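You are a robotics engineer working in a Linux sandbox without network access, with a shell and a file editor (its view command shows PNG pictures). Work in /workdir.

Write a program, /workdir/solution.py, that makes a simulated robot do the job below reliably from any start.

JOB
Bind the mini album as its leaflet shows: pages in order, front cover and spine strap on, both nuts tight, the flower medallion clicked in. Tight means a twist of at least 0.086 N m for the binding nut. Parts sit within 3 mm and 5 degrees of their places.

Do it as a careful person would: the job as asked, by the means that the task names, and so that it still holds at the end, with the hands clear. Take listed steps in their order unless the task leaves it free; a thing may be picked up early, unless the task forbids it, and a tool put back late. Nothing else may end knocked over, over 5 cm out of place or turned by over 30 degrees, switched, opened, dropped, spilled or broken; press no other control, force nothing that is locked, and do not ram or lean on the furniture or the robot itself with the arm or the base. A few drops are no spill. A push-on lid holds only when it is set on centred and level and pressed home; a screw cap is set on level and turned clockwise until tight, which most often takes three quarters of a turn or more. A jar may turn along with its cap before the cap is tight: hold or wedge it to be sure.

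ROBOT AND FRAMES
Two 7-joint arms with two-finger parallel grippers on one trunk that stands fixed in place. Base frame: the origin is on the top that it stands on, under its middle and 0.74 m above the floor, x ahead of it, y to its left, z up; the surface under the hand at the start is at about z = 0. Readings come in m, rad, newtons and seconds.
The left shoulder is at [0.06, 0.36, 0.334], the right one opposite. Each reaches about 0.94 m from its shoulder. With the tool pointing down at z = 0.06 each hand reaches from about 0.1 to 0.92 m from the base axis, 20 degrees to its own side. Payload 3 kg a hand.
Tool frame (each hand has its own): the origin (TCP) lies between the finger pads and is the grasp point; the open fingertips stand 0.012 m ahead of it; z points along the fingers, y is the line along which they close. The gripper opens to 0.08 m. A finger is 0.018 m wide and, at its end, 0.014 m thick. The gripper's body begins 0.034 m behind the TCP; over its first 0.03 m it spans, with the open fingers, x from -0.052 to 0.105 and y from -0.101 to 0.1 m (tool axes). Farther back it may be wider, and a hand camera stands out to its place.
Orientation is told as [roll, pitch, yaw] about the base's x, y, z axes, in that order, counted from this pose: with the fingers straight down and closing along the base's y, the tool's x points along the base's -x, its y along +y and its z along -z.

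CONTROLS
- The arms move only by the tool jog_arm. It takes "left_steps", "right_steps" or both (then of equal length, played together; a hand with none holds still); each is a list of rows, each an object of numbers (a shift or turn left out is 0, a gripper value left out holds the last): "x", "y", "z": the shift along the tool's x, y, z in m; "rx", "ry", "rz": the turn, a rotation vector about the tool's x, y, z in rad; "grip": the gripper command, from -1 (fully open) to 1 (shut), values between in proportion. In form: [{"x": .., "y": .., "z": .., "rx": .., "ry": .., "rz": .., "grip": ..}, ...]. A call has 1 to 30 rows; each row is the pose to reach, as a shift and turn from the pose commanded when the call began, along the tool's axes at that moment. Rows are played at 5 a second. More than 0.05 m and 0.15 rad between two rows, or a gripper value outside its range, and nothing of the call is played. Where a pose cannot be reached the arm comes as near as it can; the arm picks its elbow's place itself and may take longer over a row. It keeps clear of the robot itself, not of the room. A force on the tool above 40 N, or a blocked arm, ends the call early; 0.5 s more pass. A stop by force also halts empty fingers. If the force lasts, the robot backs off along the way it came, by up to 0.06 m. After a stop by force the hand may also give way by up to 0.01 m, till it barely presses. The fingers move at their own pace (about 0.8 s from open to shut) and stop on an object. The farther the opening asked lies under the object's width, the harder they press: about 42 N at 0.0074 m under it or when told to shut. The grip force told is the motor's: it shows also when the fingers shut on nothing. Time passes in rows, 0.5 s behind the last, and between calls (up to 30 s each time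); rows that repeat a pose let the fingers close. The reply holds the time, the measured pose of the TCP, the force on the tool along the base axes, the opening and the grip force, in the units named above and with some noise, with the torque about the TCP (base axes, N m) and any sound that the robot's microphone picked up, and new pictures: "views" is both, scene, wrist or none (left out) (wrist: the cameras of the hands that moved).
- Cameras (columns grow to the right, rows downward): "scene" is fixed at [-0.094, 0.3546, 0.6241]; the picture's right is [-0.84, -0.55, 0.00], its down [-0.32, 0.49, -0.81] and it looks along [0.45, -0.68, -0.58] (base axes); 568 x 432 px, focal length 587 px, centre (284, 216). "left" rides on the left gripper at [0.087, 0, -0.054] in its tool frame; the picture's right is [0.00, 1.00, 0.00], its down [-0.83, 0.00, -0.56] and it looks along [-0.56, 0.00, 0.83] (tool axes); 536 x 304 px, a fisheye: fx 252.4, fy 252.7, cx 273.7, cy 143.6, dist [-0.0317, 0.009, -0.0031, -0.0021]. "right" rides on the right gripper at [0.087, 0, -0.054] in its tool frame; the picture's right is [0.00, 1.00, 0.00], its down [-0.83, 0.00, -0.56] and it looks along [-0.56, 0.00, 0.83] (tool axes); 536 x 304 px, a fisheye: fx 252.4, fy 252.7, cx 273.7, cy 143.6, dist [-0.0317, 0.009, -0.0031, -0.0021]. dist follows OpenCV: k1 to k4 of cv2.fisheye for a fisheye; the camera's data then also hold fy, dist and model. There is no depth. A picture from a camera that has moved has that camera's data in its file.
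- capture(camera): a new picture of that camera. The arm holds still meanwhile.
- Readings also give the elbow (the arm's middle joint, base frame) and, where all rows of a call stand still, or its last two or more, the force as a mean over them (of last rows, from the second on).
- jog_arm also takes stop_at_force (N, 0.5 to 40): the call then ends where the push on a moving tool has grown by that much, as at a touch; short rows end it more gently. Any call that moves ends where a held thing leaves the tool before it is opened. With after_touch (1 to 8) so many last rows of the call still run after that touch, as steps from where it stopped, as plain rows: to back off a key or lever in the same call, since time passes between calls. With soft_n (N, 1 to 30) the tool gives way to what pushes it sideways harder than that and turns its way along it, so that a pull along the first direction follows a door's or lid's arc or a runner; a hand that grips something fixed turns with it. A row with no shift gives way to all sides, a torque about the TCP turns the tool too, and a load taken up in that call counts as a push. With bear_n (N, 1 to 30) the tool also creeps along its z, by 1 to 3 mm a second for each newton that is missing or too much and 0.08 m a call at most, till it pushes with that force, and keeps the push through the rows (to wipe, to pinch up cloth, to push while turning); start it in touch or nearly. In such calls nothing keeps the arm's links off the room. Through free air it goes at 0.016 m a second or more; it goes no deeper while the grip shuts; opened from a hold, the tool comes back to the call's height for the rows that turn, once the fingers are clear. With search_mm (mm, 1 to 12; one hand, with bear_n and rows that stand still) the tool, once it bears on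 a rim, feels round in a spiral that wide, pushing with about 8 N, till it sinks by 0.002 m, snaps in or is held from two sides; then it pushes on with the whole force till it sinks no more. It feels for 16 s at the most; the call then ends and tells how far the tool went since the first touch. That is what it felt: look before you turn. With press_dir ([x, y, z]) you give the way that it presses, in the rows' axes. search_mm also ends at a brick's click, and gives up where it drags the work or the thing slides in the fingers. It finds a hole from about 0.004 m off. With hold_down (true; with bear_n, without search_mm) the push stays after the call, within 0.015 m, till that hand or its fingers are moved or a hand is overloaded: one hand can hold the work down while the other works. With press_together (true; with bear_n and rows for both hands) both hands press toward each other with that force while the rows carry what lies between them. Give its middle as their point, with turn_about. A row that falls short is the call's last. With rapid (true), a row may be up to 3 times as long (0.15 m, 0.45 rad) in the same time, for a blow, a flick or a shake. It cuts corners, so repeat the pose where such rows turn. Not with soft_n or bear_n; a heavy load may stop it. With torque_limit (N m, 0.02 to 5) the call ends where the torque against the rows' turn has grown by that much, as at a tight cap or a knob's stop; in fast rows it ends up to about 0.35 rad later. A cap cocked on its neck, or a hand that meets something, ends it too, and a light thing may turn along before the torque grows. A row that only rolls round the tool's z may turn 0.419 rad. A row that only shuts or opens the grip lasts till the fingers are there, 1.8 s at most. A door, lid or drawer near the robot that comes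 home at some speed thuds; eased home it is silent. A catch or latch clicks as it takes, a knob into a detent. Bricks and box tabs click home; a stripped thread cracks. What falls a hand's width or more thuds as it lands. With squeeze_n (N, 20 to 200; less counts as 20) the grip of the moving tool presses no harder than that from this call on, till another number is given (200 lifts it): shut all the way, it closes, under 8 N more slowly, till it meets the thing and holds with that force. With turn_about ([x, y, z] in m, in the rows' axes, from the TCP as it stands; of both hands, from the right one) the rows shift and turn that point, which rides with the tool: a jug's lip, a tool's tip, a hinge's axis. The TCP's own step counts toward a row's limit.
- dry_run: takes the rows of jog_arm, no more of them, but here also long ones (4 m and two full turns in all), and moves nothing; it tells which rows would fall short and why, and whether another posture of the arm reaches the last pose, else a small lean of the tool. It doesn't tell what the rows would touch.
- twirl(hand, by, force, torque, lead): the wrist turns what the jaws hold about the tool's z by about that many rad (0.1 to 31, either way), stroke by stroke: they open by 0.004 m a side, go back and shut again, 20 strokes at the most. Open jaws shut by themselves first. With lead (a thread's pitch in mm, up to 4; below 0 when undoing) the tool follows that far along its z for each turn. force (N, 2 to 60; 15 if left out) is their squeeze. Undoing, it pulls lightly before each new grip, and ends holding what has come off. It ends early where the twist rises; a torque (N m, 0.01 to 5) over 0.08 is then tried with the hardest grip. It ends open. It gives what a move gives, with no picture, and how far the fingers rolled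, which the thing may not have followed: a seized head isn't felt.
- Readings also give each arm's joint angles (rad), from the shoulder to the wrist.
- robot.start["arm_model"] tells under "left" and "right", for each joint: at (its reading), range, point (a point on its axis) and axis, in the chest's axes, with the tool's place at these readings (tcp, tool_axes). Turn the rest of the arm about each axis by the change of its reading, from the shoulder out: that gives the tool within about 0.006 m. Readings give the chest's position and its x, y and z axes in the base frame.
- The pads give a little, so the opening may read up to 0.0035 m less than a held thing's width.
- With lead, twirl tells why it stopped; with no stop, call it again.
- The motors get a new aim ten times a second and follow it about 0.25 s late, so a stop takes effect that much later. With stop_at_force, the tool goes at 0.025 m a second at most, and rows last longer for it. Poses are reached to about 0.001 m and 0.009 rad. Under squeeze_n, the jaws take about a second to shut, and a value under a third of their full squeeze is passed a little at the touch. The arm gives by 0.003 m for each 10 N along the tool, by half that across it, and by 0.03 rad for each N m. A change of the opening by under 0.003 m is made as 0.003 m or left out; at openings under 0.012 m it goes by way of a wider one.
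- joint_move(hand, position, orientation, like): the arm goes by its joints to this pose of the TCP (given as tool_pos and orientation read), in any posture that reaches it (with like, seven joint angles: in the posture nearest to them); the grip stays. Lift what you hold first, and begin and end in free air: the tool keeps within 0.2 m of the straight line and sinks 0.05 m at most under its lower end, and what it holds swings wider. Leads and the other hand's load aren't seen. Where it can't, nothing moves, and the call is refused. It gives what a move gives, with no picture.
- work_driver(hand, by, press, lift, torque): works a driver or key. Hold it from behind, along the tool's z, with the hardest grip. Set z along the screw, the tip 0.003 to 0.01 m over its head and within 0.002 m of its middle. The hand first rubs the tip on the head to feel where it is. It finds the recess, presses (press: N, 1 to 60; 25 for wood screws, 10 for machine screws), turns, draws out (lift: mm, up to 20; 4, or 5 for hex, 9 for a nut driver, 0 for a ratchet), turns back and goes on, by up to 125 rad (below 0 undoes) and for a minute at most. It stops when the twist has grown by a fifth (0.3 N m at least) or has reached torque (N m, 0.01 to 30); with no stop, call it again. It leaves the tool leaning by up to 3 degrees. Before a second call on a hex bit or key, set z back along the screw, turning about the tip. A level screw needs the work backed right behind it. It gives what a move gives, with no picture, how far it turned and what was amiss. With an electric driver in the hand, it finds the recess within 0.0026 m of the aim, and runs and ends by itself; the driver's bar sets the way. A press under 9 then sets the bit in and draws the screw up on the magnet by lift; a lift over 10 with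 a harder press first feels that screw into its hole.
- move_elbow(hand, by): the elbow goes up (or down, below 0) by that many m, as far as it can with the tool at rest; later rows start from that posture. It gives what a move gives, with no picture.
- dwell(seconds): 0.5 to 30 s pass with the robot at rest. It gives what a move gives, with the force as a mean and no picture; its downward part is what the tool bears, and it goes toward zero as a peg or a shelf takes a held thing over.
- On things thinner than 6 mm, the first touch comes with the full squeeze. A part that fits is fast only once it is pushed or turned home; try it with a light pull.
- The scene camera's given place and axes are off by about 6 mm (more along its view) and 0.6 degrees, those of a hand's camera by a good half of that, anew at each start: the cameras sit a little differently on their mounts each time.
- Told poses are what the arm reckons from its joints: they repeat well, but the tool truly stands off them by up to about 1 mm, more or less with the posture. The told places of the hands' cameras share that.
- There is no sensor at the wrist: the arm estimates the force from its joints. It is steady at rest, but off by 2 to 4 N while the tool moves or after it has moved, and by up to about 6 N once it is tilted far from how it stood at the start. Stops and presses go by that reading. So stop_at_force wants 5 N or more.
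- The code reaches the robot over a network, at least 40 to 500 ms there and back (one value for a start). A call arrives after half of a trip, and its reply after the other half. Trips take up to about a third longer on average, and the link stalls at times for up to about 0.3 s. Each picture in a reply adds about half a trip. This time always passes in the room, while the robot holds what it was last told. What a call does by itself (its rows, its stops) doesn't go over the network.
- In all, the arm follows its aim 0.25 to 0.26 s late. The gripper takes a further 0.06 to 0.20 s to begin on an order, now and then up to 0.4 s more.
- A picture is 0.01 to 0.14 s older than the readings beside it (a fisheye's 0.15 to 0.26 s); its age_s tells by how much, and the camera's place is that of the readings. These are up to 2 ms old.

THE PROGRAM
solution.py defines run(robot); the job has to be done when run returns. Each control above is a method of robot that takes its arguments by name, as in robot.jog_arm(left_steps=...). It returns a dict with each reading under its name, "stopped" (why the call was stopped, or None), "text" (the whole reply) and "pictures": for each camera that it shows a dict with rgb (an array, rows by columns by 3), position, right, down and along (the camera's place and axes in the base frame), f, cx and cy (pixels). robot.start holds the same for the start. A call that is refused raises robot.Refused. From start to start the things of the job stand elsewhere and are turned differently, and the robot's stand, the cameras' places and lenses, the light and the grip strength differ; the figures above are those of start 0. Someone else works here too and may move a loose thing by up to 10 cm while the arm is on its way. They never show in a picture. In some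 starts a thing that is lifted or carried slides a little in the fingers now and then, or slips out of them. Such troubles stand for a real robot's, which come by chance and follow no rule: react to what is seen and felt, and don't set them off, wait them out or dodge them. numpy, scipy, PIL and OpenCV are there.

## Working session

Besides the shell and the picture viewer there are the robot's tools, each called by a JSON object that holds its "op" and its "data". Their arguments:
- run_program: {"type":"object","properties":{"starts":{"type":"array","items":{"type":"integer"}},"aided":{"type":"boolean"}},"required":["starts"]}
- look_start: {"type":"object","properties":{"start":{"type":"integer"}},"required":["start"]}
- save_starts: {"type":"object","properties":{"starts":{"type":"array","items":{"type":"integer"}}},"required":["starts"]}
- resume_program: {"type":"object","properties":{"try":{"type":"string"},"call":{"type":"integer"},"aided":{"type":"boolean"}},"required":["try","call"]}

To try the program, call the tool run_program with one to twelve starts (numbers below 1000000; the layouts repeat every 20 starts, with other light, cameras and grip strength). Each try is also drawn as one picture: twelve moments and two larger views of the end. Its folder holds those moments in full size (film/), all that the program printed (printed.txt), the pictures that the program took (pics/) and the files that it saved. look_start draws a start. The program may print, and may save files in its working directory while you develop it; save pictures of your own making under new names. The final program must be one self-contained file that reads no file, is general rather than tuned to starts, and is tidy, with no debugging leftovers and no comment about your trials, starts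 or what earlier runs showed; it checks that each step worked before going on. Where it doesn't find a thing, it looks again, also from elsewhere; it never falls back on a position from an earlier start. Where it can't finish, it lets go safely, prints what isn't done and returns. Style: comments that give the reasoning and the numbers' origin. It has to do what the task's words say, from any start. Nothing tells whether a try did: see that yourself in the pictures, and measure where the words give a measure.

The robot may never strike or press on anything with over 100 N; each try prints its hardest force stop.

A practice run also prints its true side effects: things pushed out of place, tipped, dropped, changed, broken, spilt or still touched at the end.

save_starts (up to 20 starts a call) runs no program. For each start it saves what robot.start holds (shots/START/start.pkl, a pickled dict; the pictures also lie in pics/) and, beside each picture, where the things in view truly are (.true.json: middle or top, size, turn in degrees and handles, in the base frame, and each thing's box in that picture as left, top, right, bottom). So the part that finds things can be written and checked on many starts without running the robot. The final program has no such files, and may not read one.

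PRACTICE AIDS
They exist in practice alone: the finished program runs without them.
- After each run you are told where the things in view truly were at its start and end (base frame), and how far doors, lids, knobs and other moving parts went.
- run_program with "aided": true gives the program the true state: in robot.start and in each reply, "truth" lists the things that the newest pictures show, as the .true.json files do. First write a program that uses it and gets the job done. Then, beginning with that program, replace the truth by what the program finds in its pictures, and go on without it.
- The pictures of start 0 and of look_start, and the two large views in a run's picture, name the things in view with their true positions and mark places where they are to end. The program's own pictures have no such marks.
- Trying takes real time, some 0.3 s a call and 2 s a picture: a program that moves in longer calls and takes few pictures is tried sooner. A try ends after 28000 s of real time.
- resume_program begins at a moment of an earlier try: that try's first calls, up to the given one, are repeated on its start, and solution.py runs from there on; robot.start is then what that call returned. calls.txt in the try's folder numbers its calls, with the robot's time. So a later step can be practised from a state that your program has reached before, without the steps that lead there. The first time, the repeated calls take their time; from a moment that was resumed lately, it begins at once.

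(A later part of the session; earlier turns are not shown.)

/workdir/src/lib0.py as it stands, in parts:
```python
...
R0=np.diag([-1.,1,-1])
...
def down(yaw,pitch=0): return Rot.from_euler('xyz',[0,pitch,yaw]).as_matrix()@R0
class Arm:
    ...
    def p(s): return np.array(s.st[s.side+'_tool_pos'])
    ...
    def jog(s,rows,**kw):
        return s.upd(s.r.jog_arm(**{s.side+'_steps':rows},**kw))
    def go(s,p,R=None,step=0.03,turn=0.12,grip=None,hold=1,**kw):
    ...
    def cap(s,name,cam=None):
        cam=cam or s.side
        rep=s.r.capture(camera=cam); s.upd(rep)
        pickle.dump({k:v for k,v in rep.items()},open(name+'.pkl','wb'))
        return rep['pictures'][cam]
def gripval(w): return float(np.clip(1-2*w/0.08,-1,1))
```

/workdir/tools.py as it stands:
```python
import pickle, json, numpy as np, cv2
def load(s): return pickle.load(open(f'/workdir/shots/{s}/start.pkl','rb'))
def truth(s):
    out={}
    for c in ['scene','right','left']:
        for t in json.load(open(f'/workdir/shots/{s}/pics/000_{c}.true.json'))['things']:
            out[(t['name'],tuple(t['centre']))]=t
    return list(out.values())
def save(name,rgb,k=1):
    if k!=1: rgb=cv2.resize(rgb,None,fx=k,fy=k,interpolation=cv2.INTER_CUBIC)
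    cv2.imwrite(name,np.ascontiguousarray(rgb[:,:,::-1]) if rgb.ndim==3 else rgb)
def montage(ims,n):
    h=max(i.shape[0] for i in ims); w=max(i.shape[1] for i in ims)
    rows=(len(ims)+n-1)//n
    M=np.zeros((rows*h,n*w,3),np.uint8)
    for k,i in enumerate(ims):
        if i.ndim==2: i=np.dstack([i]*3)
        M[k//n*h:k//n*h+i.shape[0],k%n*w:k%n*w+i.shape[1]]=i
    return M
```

View /workdir/v/a.png

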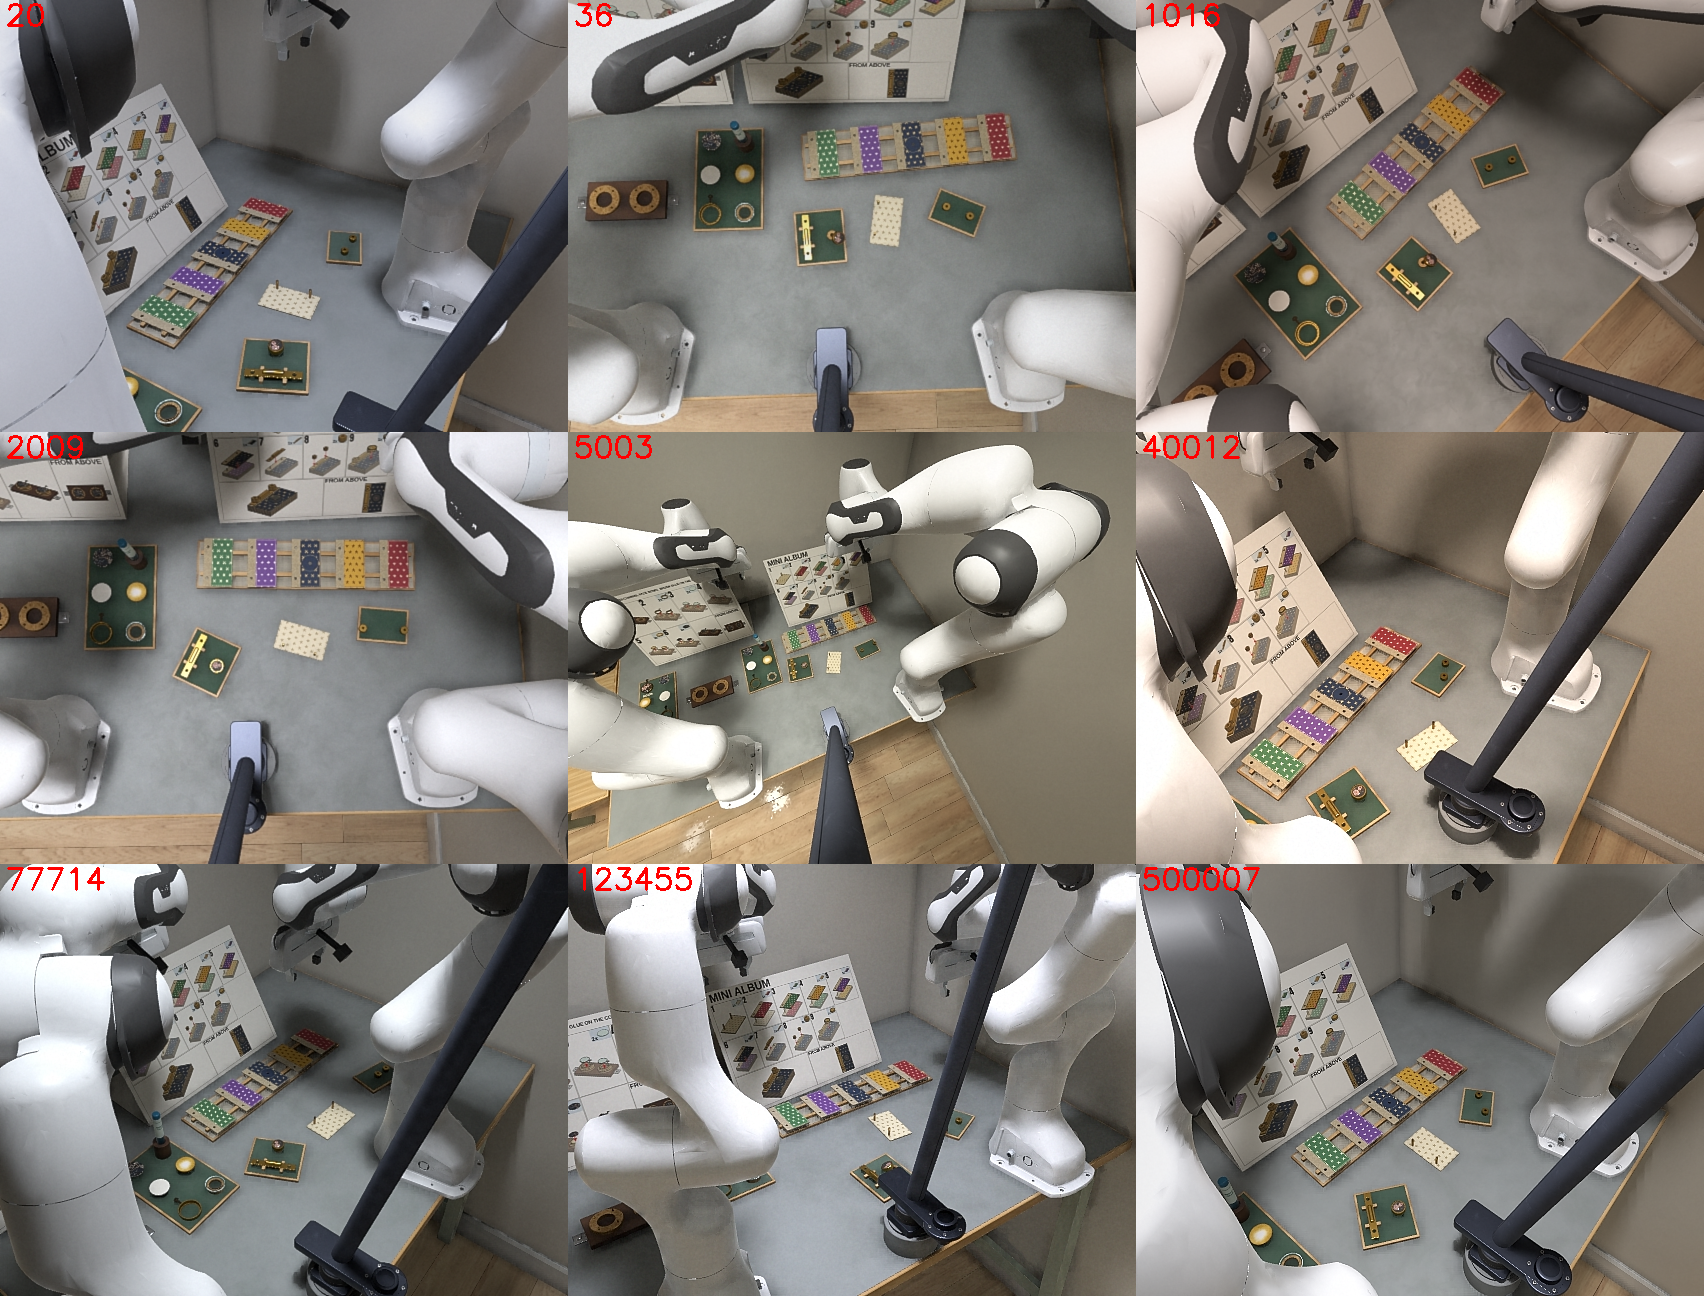

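```bash
cd /workdir; cat > src/cam0.py <<'E'
import numpy as np, cv2
from scipy.spatial.transform import Rotation as Rot
class View:
    def __init__(s,pic,corr=None):
        s.rgb=pic['rgb']; s.pic=pic
        R=np.array([pic['right'],pic['down'],pic['along']],float).T
        u,_,vt=np.linalg.svd(R); R=u@vt
        s.R0=R; s.p0=np.array(pic['position'],float)
        s.f=np.array([pic['f'],pic.get('fy',pic['f'])]); s.c=np.array([pic['cx'],pic['cy']])
        s.k=pic.get('dist') if pic.get('model')=='fisheye' else None
        s.set(corr)
    def set(s,corr):
        corr=np.zeros(6) if corr is None else corr
        s.p=s.p0+s.R0@corr[:3]; s.R=s.R0@Rot.from_rotvec(corr[3:6]).as_matrix()
        return s
    def proj(s,P):
        q=(np.asarray(P)-s.p)@s.R
        if s.k is None: return q[...,:2]/q[...,2:]*s.f+s.c
        r=np.hypot(q[...,0],q[...,1])+1e-12; t=np.arctan2(r,q[...,2]); t2=t*t; k=s.k
        d=t*(1+t2*(k[0]+t2*(k[1]+t2*(k[2]+t2*k[3]))))
        return q[...,:2]*(d/r)[...,None]*s.f+s.c
    def ray(s,uv):
        m=(np.asarray(uv,float)-s.c)/s.f
        if s.k is None: q=np.concatenate([m,np.ones(m.shape[:-1]+(1,))],-1)
        else:
            d=np.linalg.norm(m,axis=-1)+1e-12; t=d.copy(); k=s.k
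            for _ in range(8):
                t2=t*t; t=d/(1+t2*(k[0]+t2*(k[1]+t2*(k[2]+t2*k[3]))))
            q=np.concatenate([m*(np.sin(t)/d)[...,None],np.cos(t)[...,None]],-1)
        q=q@s.R.T
        return q/np.linalg.norm(q,axis=-1,keepdims=True)
    def at(s,uv,z):
        r=s.ray(uv); return s.p+r*((z-s.p[2])/r[...,2])[...,None]
    def top(s,c,z,half,res,yaw=0):
        hx,hy=(half,half) if np.isscalar(half) else half
        a=np.arange(-hx,hx+res/2,res); b=np.arange(-hy,hy+res/2,res)
        A,B=np.meshgrid(a,b,indexing='ij')
        ex=np.array([np.cos(yaw),np.sin(yaw),0]); ey=np.array([-np.sin(yaw),np.cos(yaw),0])
        P=np.array([c[0],c[1],z])-A[...,None]*ex-B[...,None]*ey
        uv=s.proj(P).astype(np.float32)
        return cv2.remap(s.rgb,uv[...,0],uv[...,1],cv2.INTER_CUBIC),P
E
cat > t1.py <<'E'
from tools import *
from src.cam0 import *
from scipy.optimize import least_squares
L=lambda n: View(pickle.load(open('runs/003_start16/'+n+'.pkl','rb'))['pictures']['right'])
names=['fc10','fc4','pg4','back10','back4','back4b','med4b','nut10','nut4b','strap4','strap4b','med4','med10','strap10']
V={n:L(n) for n in names}
# match features on the back cover across views, then bundle-adjust the mount
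def match(a,b,c,z,half):
    ia,P=a.top(c,z,half,0.0004); ib,_=b.top(c,z,half,0.0004)
    sift=cv2.SIFT_create(contrastThreshold=0.02)
    ka,da=sift.detectAndCompute(cv2.cvtColor(ia,cv2.COLOR_RGB2GRAY),None); kb,db=sift.detectAndCompute(cv2.cvtColor(ib,cv2.COLOR_RGB2GRAY),None)
    pa=np.array([k.pt for k in ka]); pb=np.array([k.pt for k in kb])
    D=np.linalg.norm(da[:,None]-db[None],axis=2); D[np.linalg.norm(pa[:,None]-pb[None],axis=2)>16]=1e9
    j=D.argmin(1); ok=(D.min(1)<260)&(D.argmin(0)[j]==np.arange(len(j)))
    W=lambda p: P[0,0]+p[:,:1]*(P[0,1]-P[0,0])+p[:,1:]*(P[1,0]-P[0,0])
    return a.proj(W(pa[ok])),b.proj(W(pb[j[ok]]))
M=[]
for a,b,c,z,h in [('back4','back4b',(0.278,-0.112),0.003,0.05),('back10','back4',(0.278,-0.112),0.003,0.05),('back10','back4b',(0.278,-0.112),0.003,0.05),('fc10','fc4',(0.431,-0.164),0.0185,(0.05,0.12)),('fc10','pg4',(0.431,-0.1),0.0185,(0.05,0.12)),('med4b','back4',(0.278,-0.112),0.003,0.05)]:
    ua,ub=match(V[a],V[b],c,z,h); print(a,b,len(ua)); M.append((a,b,ua,ub,z))
def res(x):
    for v in V.values(): v.set(x[:6])
    return np.concatenate([(V[a].at(ua,x[6] if z<0.01 else x[7])-V[b].at(ub,x[6] if z<0.01 else x[7]))[:,:2].ravel() for a,b,ua,ub,z in M])*1000
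r=least_squares(res,[0,0,0,0,0,0,0.003,0.0185],loss='cauchy',f_scale=0.3,x_scale=[1,1,1,10,10,10,1,1]); print(r.x.round(5),np.median(abs(r.fun)))
res(r.x)
ims=[]
def grid(im,res):
    im=im.copy(); h,w=im.shape[:2]
    for k in range(-10,11):
        cv2.line(im,(int(w//2+k*0.01/res),0),(int(w//2+k*0.01/res),8),(255,0,0),1); cv2.line(im,(0,int(h//2+k*0.01/res)),(8,int(h//2+k*0.01/res)),(255,0,0),1)
    cv2.drawMarker(im,(w//2,h//2),(0,255,0)); return im
for n,c,z,y in [('fc4',(0.431,-0.164),0.019,4),('pg4',(0.425,-0.076),0.0185,4),('back4',(0.278,-0.1125),0.003,-9),('strap4',(0.247,0.048),0.018,4)]:
    ims.append(grid(V[n].top(c,z,(0.055,0.033),0.000125,np.radians(y))[0],0.000125))
save('v/a.png',montage(ims,4))
E
python3 t1.py
```

```text
back4 back4b 58
back10 back4 44
back10 back4b 16
fc10 fc4 216
fc10 pg4 128
med4b back4 81
[-2.420e-03  2.932e-02 -4.574e-02 -6.390e-03 -3.000e-05  1.090e-03
  5.693e-02  7.318e-02] 0.2750083024421271
```

View /workdir/v/a.png

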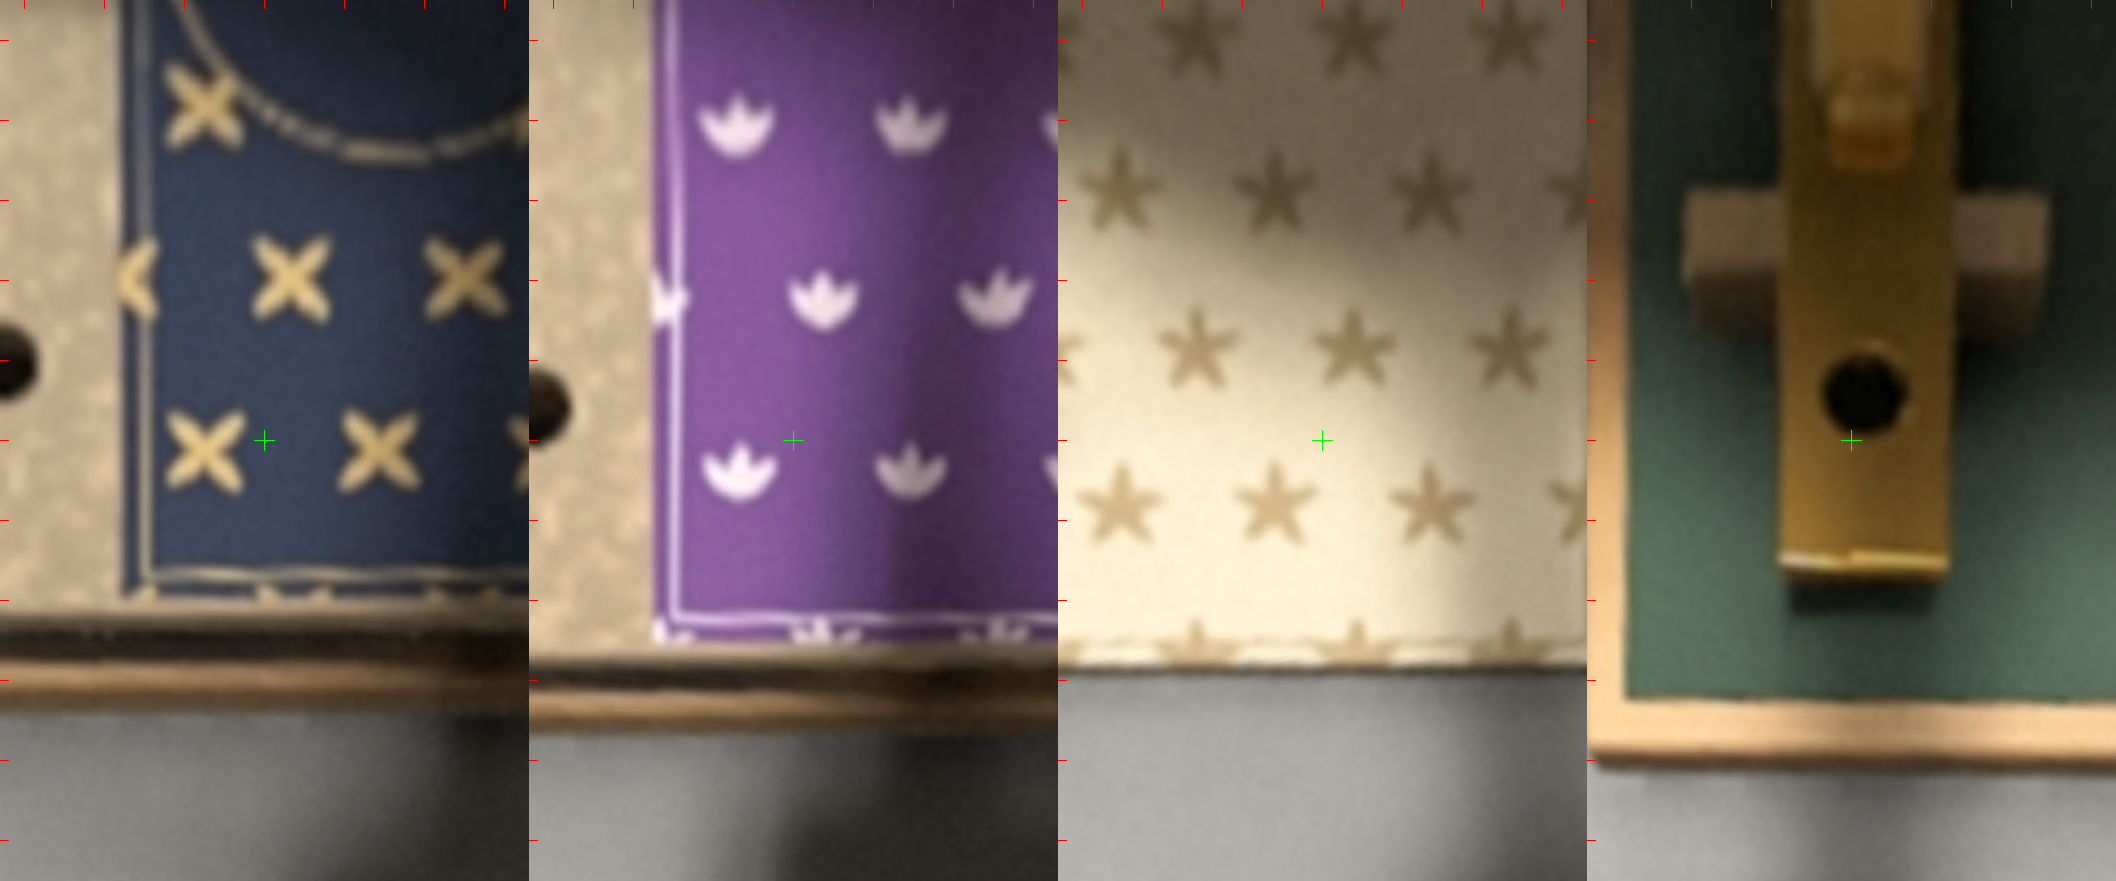

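```bash
cd /workdir; sed -i 's/x\[6\] if z<0.01 else x\[7\]/x[6] if z<0.01 else 0.0188/g; s/\[0,0,0,0,0,0,0.003,0.0185\]/[0,0,0,0,0,0,0.003]/; s/x_scale=\[1,1,1,10,10,10,1,1\]/x_scale=[1,1,1,10,10,10,1]/' t1.py; python3 t1.py
```

```text
back4 back4b 58
back10 back4 44
back10 back4b 16
fc10 fc4 216
fc10 pg4 128
med4b back4 81
[-0.0026  -0.00119 -0.00134 -0.00571  0.00244  0.00052  0.00268] 0.28856517359852896
```

View /workdir/v/a.png

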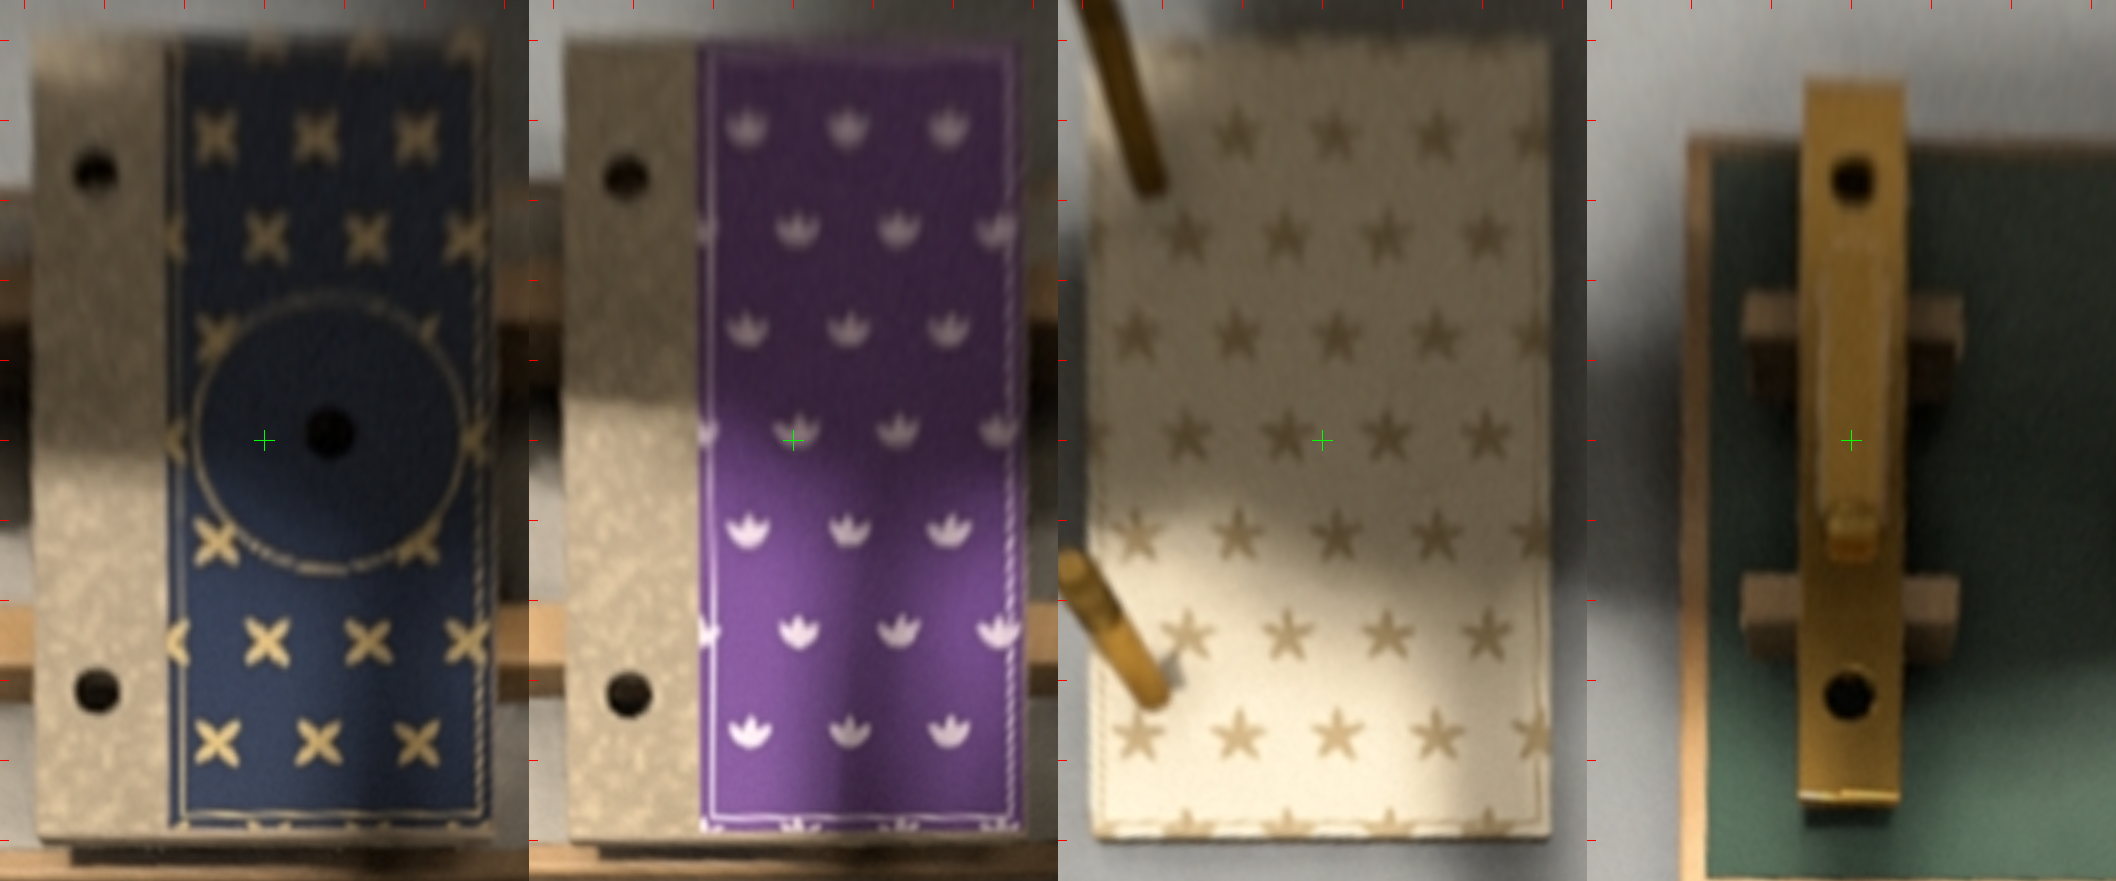

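```bash
cd /workdir; cat > src/e2.py <<'E'
def run(robot):
    st=dict(robot.start); R=Arm(robot,'right',st); L=Arm(robot,'left',st)
    T={}
    for t in robot.start['truth']: T.setdefault(t['name'],[]).append(t)
    L.go([0.45,0.35,0.35])
    pg=min(T['album page'],key=lambda t:t['centre'][1]); c=np.array(pg['centre']); yaw=np.radians(pg['yaw']+90)
    R.go([c[0],c[1],0.2],down(yaw),grip=gripval(0.072))
    def err(p,Rt): return np.round((R.p-p)*1000,2),np.round(Rot.from_matrix(R.R@Rt.T).as_rotvec()*1000,1)
    import io,contextlib
    def q(p,Rt,**k):
        with contextlib.redirect_stdout(io.StringIO()): rep=R.go(p,Rt,**k)
        print('  err',*err(p,Rt),R.F,R.st['time'],rep['stopped'])
    for z in [0.06,0.05]:
        p=np.array([c[0],c[1],z]); print('target',z)
        for i in range(6): q(p,down(yaw))
    for z in np.arange(0.048,0.027,-0.003):
        q(np.array([c[0],c[1],z]),down(yaw))
    p=np.array([c[0],c[1],0.0255])
    for i in range(2): q(p,down(yaw))
    R.cap('pre')
    rep=R.jog([{'grip':1}]*8,squeeze_n=20); print(rep['text'])
    R.cap('gripped')
    q(p+[0,0,0.03],down(yaw),step=0.01); R.cap('lifted')
    b=T['album back cover'][0]; bc=np.array(b['centre']); by=np.radians(b['yaw']+90)
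    q(np.r_[bc[:2],0.06],down(by)); print(st['right_joint angles'])
    for i in range(3): q(np.r_[bc[:2],0.04],down(by))
    R.cap('over')
    for z in [0.036,0.034,0.032,0.030,0.027,0.024,0.02,0.016]:
        q(np.r_[bc[:2],z],down(by))
        if z in (0.03,0.024,0.016): R.cap(f'z{int(z*1000)}')
    rep=R.jog([{'grip':gripval(0.07)}]*3); print(rep['text'])
    q(np.r_[bc[:2],0.05],down(by),step=0.01); R.cap('placed')
E
cat src/lib0.py src/e2.py > solution.py
```

```text
(no output)
```

{"op": "run_program", "data": {"starts": [18], "aided": true}}

```text
start 18: the program ran to its end; ended at 59 s after 47 calls; force stops 0; side effects: none; picture: runs/005_start18/film.png
truly, at the start (base frame, m): album back cover middle [0.232, -0.115, 0.012], turned -82.0 degrees; album page middle [0.357, -0.249, 0.017], turned -91.0 degrees; album page middle [0.366, 0.103, 0.017], turned -91.0 degrees; album page middle [0.359, -0.161, 0.017], turned -91.0 degrees; album page middle [0.363, 0.015, 0.017], turned -91.0 degrees; album front cover middle [0.361, -0.073, 0.018], turned -91.0 degrees; spine strap middle [0.182, 0.072, 0.021], turned -73.0 degrees; binding nut middle [0.203, -0.205, 0.014], turned 97.0 degrees; binding nut middle [0.21, -0.254, 0.014], turned 97.0 degrees; flower medallion middle [0.197, 0.025, 0.02], turned -73.0 degrees; album leaflet middle [0.546, -0.056, 0.133], turned -90.0 degrees; brush glue middle [0.395, 0.22, 0.068], turned -90.0 degrees; navy card back middle [0.402, 0.29, 0.019], turned -90.0 degrees; inked core middle [0.33, 0.22, 0.02], turned -90.0 degrees; right layer board middle [0.325, 0.255, 0.022], turned -90.0 degrees; page board middle [0.361, -0.073, 0.008], turned -91.0 degrees
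truly, at the end (base frame, m): album back cover middle [0.232, -0.115, 0.012], turned -82.0 degrees; album page middle [0.233, -0.114, 0.004], turned -82.0 degrees; album page middle [0.366, 0.103, 0.017], turned -91.0 degrees; album page middle [0.359, -0.161, 0.017], turned -91.0 degrees; album page middle [0.363, 0.015, 0.017], turned -91.0 degrees; album front cover middle [0.361, -0.073, 0.018], turned -91.0 degrees; spine strap middle [0.182, 0.072, 0.021], turned -73.0 degrees; binding nut middle [0.203, -0.205, 0.014], turned 97.0 degrees; binding nut middle [0.21, -0.254, 0.014], turned 97.0 degrees; flower medallion middle [0.197, 0.025, 0.02], turned -73.0 degrees; nut board middle [0.206, -0.229, 0.004], turned -83.0 degrees; page board middle [0.361, -0.073, 0.008], turned -91.0 degrees; trim board middle [0.189, 0.048, 0.008], turned -73.0 degrees; brush glue middle [0.395, 0.22, 0.068], turned -90.0 degrees; album leaflet middle [0.546, -0.056, 0.133], turned -90.0 degrees; charm leaflet middle [0.584, 0.46, 0.133], turned -90.0 degrees
6, -0.06, -0.09]
left_opening: 0.08
left_finger_force: 0.0
left_joint angles: [0.195, -0.508, -0.152, 2.524, -0.082, 1.122, 0.098]
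left_elbow: [-0.019, 0.388, 0.65]
right_tool_pos: [0.3572, -0.2489, 0.0253]
right_orientation: [-0.007, 0.0, -0.018]
right_contact_force: [1.1, -1.0, -0.1]
right_mean force: [1.06, -1.0, -0.1]
right_moment: [0.04, 0.18, -0.11]
right_opening: 0.0571
right_finger_force: 18.8
right_joint angles: [0.339, 0.257, -0.054, 2.911, -0.29, -0.024, 0.593]
right_elbow: [0.2121, -0.311, 0.6192]
right joints allow a turn about the tool's z of: [2.618, -5.061]
chest position: [-0.0001, -0.0001, 0.334]
chest axes: [[1.0, 0.0, 0.0], [0.0, 1.0, 0.0], [0.0, 0.0, 1.0]]
  err [-0.2 -0.1  0.2] [ 2.  -2.   0.5] [ 0.2 -1.7 -0.9] 37.2 None
  err [ 0.5  0.2 -0.1] [3.5 3.5 0.4] [ 0.4 -0.9 -0.2] 40.0 None
[0.583, 0.07, 0.307, 3.004, -0.211, 0.073, 0.958]
  err [-0.4  0.3  0.4] [-1.6 -3.3  1.4] [ 0.1 -1.5 -0.9] 41.2 None
  err [ 0.2 -0.7  0. ] [-2.7 -2.4  0.4] [ 0.2 -1.2 -0.9] 42.5 None
  err [-0.5  0.1 -0.1] [2.6 3.4 1.4] [ 0.6 -1.5 -0.9] 43.7 None
  err [ 0.7 -0.4 -0.2] [-2.4 -4.4 -6.6] [1.4 0.  0.5] 45.4 None
  err [-0.4  0.7  0.4] [2.5 3.4 2.4] [2.  0.  0.3] 46.6 None
  err [ 0.3 -0.1 -0.2] [-1.6 -3.3  2.4] [-0.1 -0.3  0.4] 47.8 None
  err [ 0.4 -0.5 -0.2] [3.5 3.5 1.4] [ 0.1 -1.2  1. ] 49.0 None
  err [0.  0.1 0.1] [-1.6 -3.2 -7.6] [ 1.4 -0.9  2. ] 50.6 None
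  err [-0.2  0.   0.2] [-0.6 -3.1  2.4] [ 0.6 -0.5  2.6] 51.8 None
  err [-0.4  0.  -0.6] [-3.2  8.6  1.4] [0.6 0.9 2.9] 53.5 None
  err [1.1 0.4 0.6] [-1.6 -3.3  1.4] [-0.2  0.7  1.6] 54.7 None
time: 56.7
left_tool_pos: [0.4494, 0.3497, 0.3502]
left_orientation: [0.0, 0.0, 0.0]
left_contact_force: [0.4, 0.8, 1.9]
left_mean force: [0.46, 0.88, 1.94]
left_moment: [0.0, 0.07, -0.09]
left_opening: 0.08
left_finger_force: 0.0
left_joint angles: [0.194, -0.508, -0.152, 2.524, -0.082, 1.122, 0.098]
left_elbow: [-0.019, 0.388, 0.65]
right_tool_pos: [0.233, -0.1147, 0.0166]
right_orientation: [-0.002, -0.003, 0.141]
right_contact_force: [-0.1, 0.7, 1.7]
right_mean force: [-0.1, 0.8, 1.65]
right_moment: [0.03, 0.14, -0.15]
right_opening: 0.0701
right_finger_force: 0.0
right_joint angles: [1.0, 0.295, -0.169, 2.932, -0.499, -0.094, 1.194]
right_elbow: [0.1628, -0.2249, 0.6129]
right joints allow a turn about the tool's z of: [2.269, -5.585]
chest position: [-0.0001, -0.0001, 0.334]
chest axes: [[1.0, 0.0, 0.0], [0.0, 1.0, 0.0], [0.0, 0.0, 1.0]]
  err [-1.1 -0.6 -0.4] [4.7 2.7 1.4] [ 0.9  0.5 -0.5] 58.5 None
```

```bash
cd /workdir; d=$(ls -d runs/*start18 | tail -1); echo $d; grep -v '^left\|^chest\|elbow\|orient\|joint' $d/printed.txt; cat >> tools.py <<'E'
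import glob
def last(pat='*'): return sorted(glob.glob(f'/workdir/runs/*start{pat}'))[-1]
def pk(d,n): return pickle.load(open(f'{d}/{n}.pkl','rb'))
def show(d,names,n=3,k=1.2,out='v/a.png',crop=None):
    ims=[]
    for x in names:
        p=list(pk(d,x)['pictures'].values())[0]; im=p['rgb']
        if 'dist' in p: im=im[::-1,::-1]
        if crop: im=im[crop[0]:crop[1],crop[2]:crop[3]]
        im=cv2.resize(im,None,fx=k,fy=k,interpolation=cv2.INTER_CUBIC); cv2.putText(im,x,(5,20),0,0.6,(255,255,0),2); ims.append(im)
    save(out,montage(ims,n))
E
python3 -c "
from tools import *
show(last(),['pre','lifted','over','z30','z16','placed'],3,1.6,crop=(0,304,90,450))"
```

```text
runs/005_start18
right go [ 0.357 -0.249  0.2  ] -> [ 0.3566 -0.2487  0.1998] [-0.002, -0.005, -0.021] F [ 0.6 -1.3 -0.2] stop None t 5.1
target 0.06
  err [ 0.   0.1 -0.4] [-3.   1.   5.5] [ 0.4 -2.2  1.7] 7.1 None
  err [ 0.3 -0.4  0.8] [ 4.1  6.9 -3.6] [ 1.  -2.  -0.3] 8.3 None
  err [-0.8  0.3  0. ] [ 3.9 -5.1 -3.5] [ 1.4 -2.8  0.8] 9.5 None
  err [ 0.1 -0.3 -0.2] [-2.   2.   5.5] [ 0.8 -2.4  0.7] 10.7 None
  err [ 0.1 -0.3 -0.3] [-2.   2.  -3.5] [ 0.8 -2.5 -0.1] 11.9 None
  err [0.3 0.2 0.1] [-2.   0.  -3.5] [ 1.1 -2.2 -0.5] 13.1 None
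target 0.05
  err [ 0.2  0.6 -0.1] [ 3.9 -5.1  4.5] [-0.3 -1.3  0. ] 14.4 None
  err [-0.6 -0.3  0.1] [-2.   2.   5.5] [ 0.2 -0.6 -0.2] 15.6 None
  err [0.2 0.1 0.1] [-1.   2.  -3.5] [ 0.  -0.5 -1.1] 16.8 None
  err [0.3 0.  0.1] [-1.   0.  -3.5] [ 0.  -0.5 -1.1] 18.0 None
  err [ 0.3 -0.2  0.1] [ 1.9 -3.   1.5] [ 0.1  0.2 -1. ] 19.2 None
  err [-0.5  0.6  0. ] [ 2.  -3.   3.5] [ 0.7 -0.5 -0.7] 20.4 None
  err [ 0.2 -0.2 -0.1] [-5.   2.1  2.5] [-0.3 -1.  -0.8] 21.6 None
  err [ 0.  -0.2 -0.1] [ 5.   1.9 -1.6] [-0.6 -1.5 -0.6] 22.8 None
  err [ 0.2 -0.1 -0.2] [-2.   0.  -3.5] [ 0.2  0.3 -1.3] 24.0 None
  err [-0.3  0.   0.3] [-2.   0.  -1.5] [ 1.2 -0.6 -0.7] 25.2 None
  err [-0.3 -0.1  0.4] [-2.   0.  -3.5] [ 0.6 -0.7 -0.8] 26.5 None
  err [-0.1 -0.1 -0.1] [-1.   0.   5.5] [ 1.4 -0.9 -0.2] 27.7 None
  err [-0.2 -0.4 -0.5] [5.  0.9 0.5] [ 1.4 -1.1 -0.3] 28.9 None
  err [0.3 0.5 0.1] [5.  0.9 0.5] [ 0.6 -1.  -0.6] 30.1 None
  err [ 0.2  0.1 -0.1] [-7.   0.1 -0.5] [ 1.  -1.  -0.2] 31.3 None
time: 35.0
right_tool_pos: [0.3572, -0.2489, 0.0253]
right_contact_force: [1.1, -1.0, -0.1]
right_mean force: [1.06, -1.0, -0.1]
right_moment: [0.04, 0.18, -0.11]
right_opening: 0.0571
right_finger_force: 18.8
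  err [-0.2 -0.1  0.2] [ 2.  -2.   0.5] [ 0.2 -1.7 -0.9] 37.2 None
  err [ 0.5  0.2 -0.1] [3.5 3.5 0.4] [ 0.4 -0.9 -0.2] 40.0 None
[0.583, 0.07, 0.307, 3.004, -0.211, 0.073, 0.958]
  err [-0.4  0.3  0.4] [-1.6 -3.3  1.4] [ 0.1 -1.5 -0.9] 41.2 None
  err [ 0.2 -0.7  0. ] [-2.7 -2.4  0.4] [ 0.2 -1.2 -0.9] 42.5 None
  err [-0.5  0.1 -0.1] [2.6 3.4 1.4] [ 0.6 -1.5 -0.9] 43.7 None
  err [ 0.7 -0.4 -0.2] [-2.4 -4.4 -6.6] [1.4 0.  0.5] 45.4 None
  err [-0.4  0.7  0.4] [2.5 3.4 2.4] [2.  0.  0.3] 46.6 None
  err [ 0.3 -0.1 -0.2] [-1.6 -3.3  2.4] [-0.1 -0.3  0.4] 47.8 None
  err [ 0.4 -0.5 -0.2] [3.5 3.5 1.4] [ 0.1 -1.2  1. ] 49.0 None
  err [0.  0.1 0.1] [-1.6 -3.2 -7.6] [ 1.4 -0.9  2. ] 50.6 None
  err [-0.2  0.   0.2] [-0.6 -3.1  2.4] [ 0.6 -0.5  2.6] 51.8 None
  err [-0.4  0.  -0.6] [-3.2  8.6  1.4] [0.6 0.9 2.9] 53.5 None
  err [1.1 0.4 0.6] [-1.6 -3.3  1.4] [-0.2  0.7  1.6] 54.7 None
time: 56.7
right_tool_pos: [0.233, -0.1147, 0.0166]
right_contact_force: [-0.1, 0.7, 1.7]
right_mean force: [-0.1, 0.8, 1.65]
right_moment: [0.03, 0.14, -0.15]
right_opening: 0.0701
right_finger_force: 0.0
  err [-1.1 -0.6 -0.4] [4.7 2.7 1.4] [ 0.9  0.5 -0.5] 58.5 None
```

View /workdir/v/a.png

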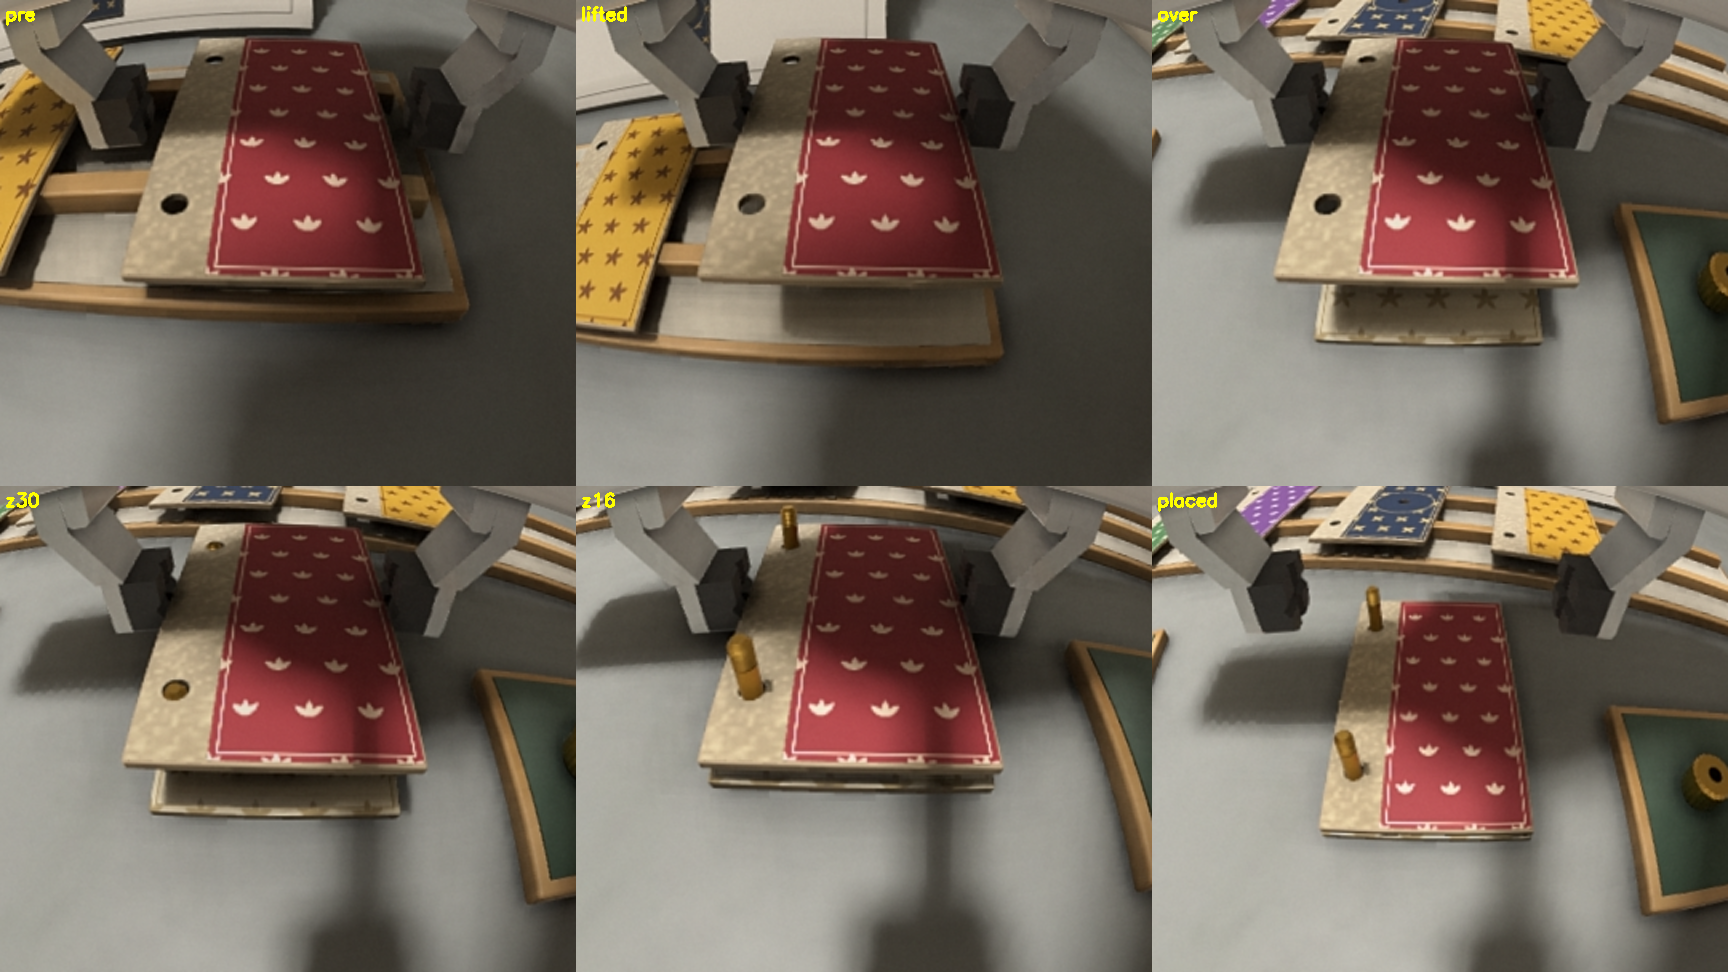

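```bash
cd /workdir; cat > src/lib1.py <<'E'
import numpy as np, cv2, pickle
from scipy.spatial.transform import Rotation as Rot
R0=np.diag([-1.,1,-1])
def rpy(o): return Rot.from_euler('xyz',o).as_matrix()@R0
def down(yaw,pitch=0): return Rot.from_euler('ZY',[yaw,pitch]).as_matrix()@R0
def gripval(w): return float(np.clip(1-2*w/0.08,-1,1))
def brief(rep,side):
    return ' ; '.join(l for l in rep['text'].split('\n') if l and not l.startswith(('left' if side=='right' else 'right','chest',side+'_elbow',side+'_joint',side+' joints')))
class Arm:
    def __init__(s,robot,side,st):
        s.r=robot; s.side=side; s.st=st; s.sync()
    def sync(s): s.cp=s.p; s.cR=s.R
    def upd(s,rep):
        s.st.update(rep)
        for t in rep.get('truth',[]) or []: s.st.setdefault('seen',[]).append(t)
        return rep
    @property
    def p(s): return np.array(s.st[s.side+'_tool_pos'])
    @property
    def R(s): return rpy(s.st[s.side+'_orientation'])
    @property
    def F(s): return np.array(s.st[s.side+'_contact_force'])
    def jog(s,rows,**kw):
        return s.upd(s.r.jog_arm(**{s.side+'_steps':rows},**kw))
    def rows(s,p,R,step=0.03,turn=0.12,grip=None,hold=1):
        d=s.cR.T@(np.array(p)-s.cp); rv=Rot.from_matrix(s.cR.T@R).as_rotvec()
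        n=min(29,max(1,int(np.ceil(max(np.linalg.norm(d)/step,np.linalg.norm(rv)/turn)))))
        rows=[]
        for i in list(range(1,n+1))+[n]*hold:
            a=i/n; r=dict(zip(['x','y','z','rx','ry','rz'],map(float,np.r_[d*a,rv*a])))
            if grip is not None: r['grip']=grip
            rows.append(r)
        return rows
    def go(s,p,R=None,step=0.03,turn=0.12,grip=None,hold=1,say=True,**kw):
        R=s.cR if R is None else R
        rep=s.jog(s.rows(p,R,step,turn,grip,hold),**kw)
        s.cp=np.array(p,float); s.cR=R
        if say or rep['stopped']: print(s.side[0],np.round(p,4),'e',np.round((s.p-s.cp)*1000,1),np.round(Rot.from_matrix(s.R@R.T).as_rotvec()*1000),'F',s.F,rep['stopped'],rep['time'])
        if rep['stopped']: s.sync()
        return rep
    def grip(s,w,n=4,**kw):
        rep=s.jog([{'grip':gripval(w)}]*n,**kw); print(' grip',w,rep[s.side+'_opening'],rep[s.side+'_finger_force'],rep['stopped']); return rep
    def cap(s,name,cam=None):
        cam=cam or s.side
        rep=s.r.capture(camera=cam); s.upd(rep)
        pickle.dump({k:v for k,v in rep.items()},open(name+'.pkl','wb'))
        return rep['pictures'][cam]
E
cat > src/e3.py <<'E'
def run(robot):
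    st=dict(robot.start); R=Arm(robot,'right',st); L=Arm(robot,'left',st)
    T={}
    for t in robot.start['truth']: T.setdefault(t['name'],[]).append(t)
    L.go([0.45,0.35,0.35])
    P=sorted(T['album page'],key=lambda t:t['centre'][1])
    b=T['album back cover'][0]; bc=np.array(b['centre']); by=np.radians(b['yaw']+90)
    ey=np.array([-np.sin(by),np.cos(by),0]); ex=np.array([np.cos(by),np.sin(by),0])
    R.go([0.35,-0.25,0.2],down(0),grip=gripval(0.072))
    for tgt in [[0.21,-0.254,0.025],[0.15,-0.3,0.025],[0.05,0,0.025],[0.9,0.3,0.02]]:
        rep=robot.dry_run(right_steps=R.rows(tgt,down(0),step=0.1,hold=0)); print({k:v for k,v in rep.items() if not k.startswith(('left','right_','chest'))})
    for k,pg in enumerate([P[0],P[3],P[1],P[2],T['album front cover'][0],T['spine strap'][0]]):
        c=np.array(pg['centre']); yaw=np.radians(pg['yaw']+90); strap=k==5
        R.go([c[0],c[1],0.06],down(yaw),grip=gripval(0.03 if strap else 0.072),say=False)
        R.go([c[0],c[1],0.0255],down(yaw),step=0.01)
        R.grip(0,8,squeeze_n=20)
        if strap: R.cap('strap_g')
        R.go([c[0],c[1],0.06],down(yaw),step=0.01,say=False)
        t=bc+(0.021*ey if strap else 0)
        R.go(np.r_[t[:2],0.06],down(by),say=False); R.go(np.r_[t[:2],0.038],down(by))
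        R.go(np.r_[t[:2],0.0135+0.0024*k+(0.002 if strap else 0)],down(by),step=0.003)
        if strap: R.cap('strap_p')
        R.grip(0.03 if strap else 0.07); R.go(np.r_[t[:2],0.06],down(by),step=0.01,say=False)
    R.cap('stack')
    print([t for t in st['truth'] if 'album' in t['name'] or 'strap' in t['name']])
E
cat src/lib1.py src/e3.py > solution.py
```

```text
(no output)
```

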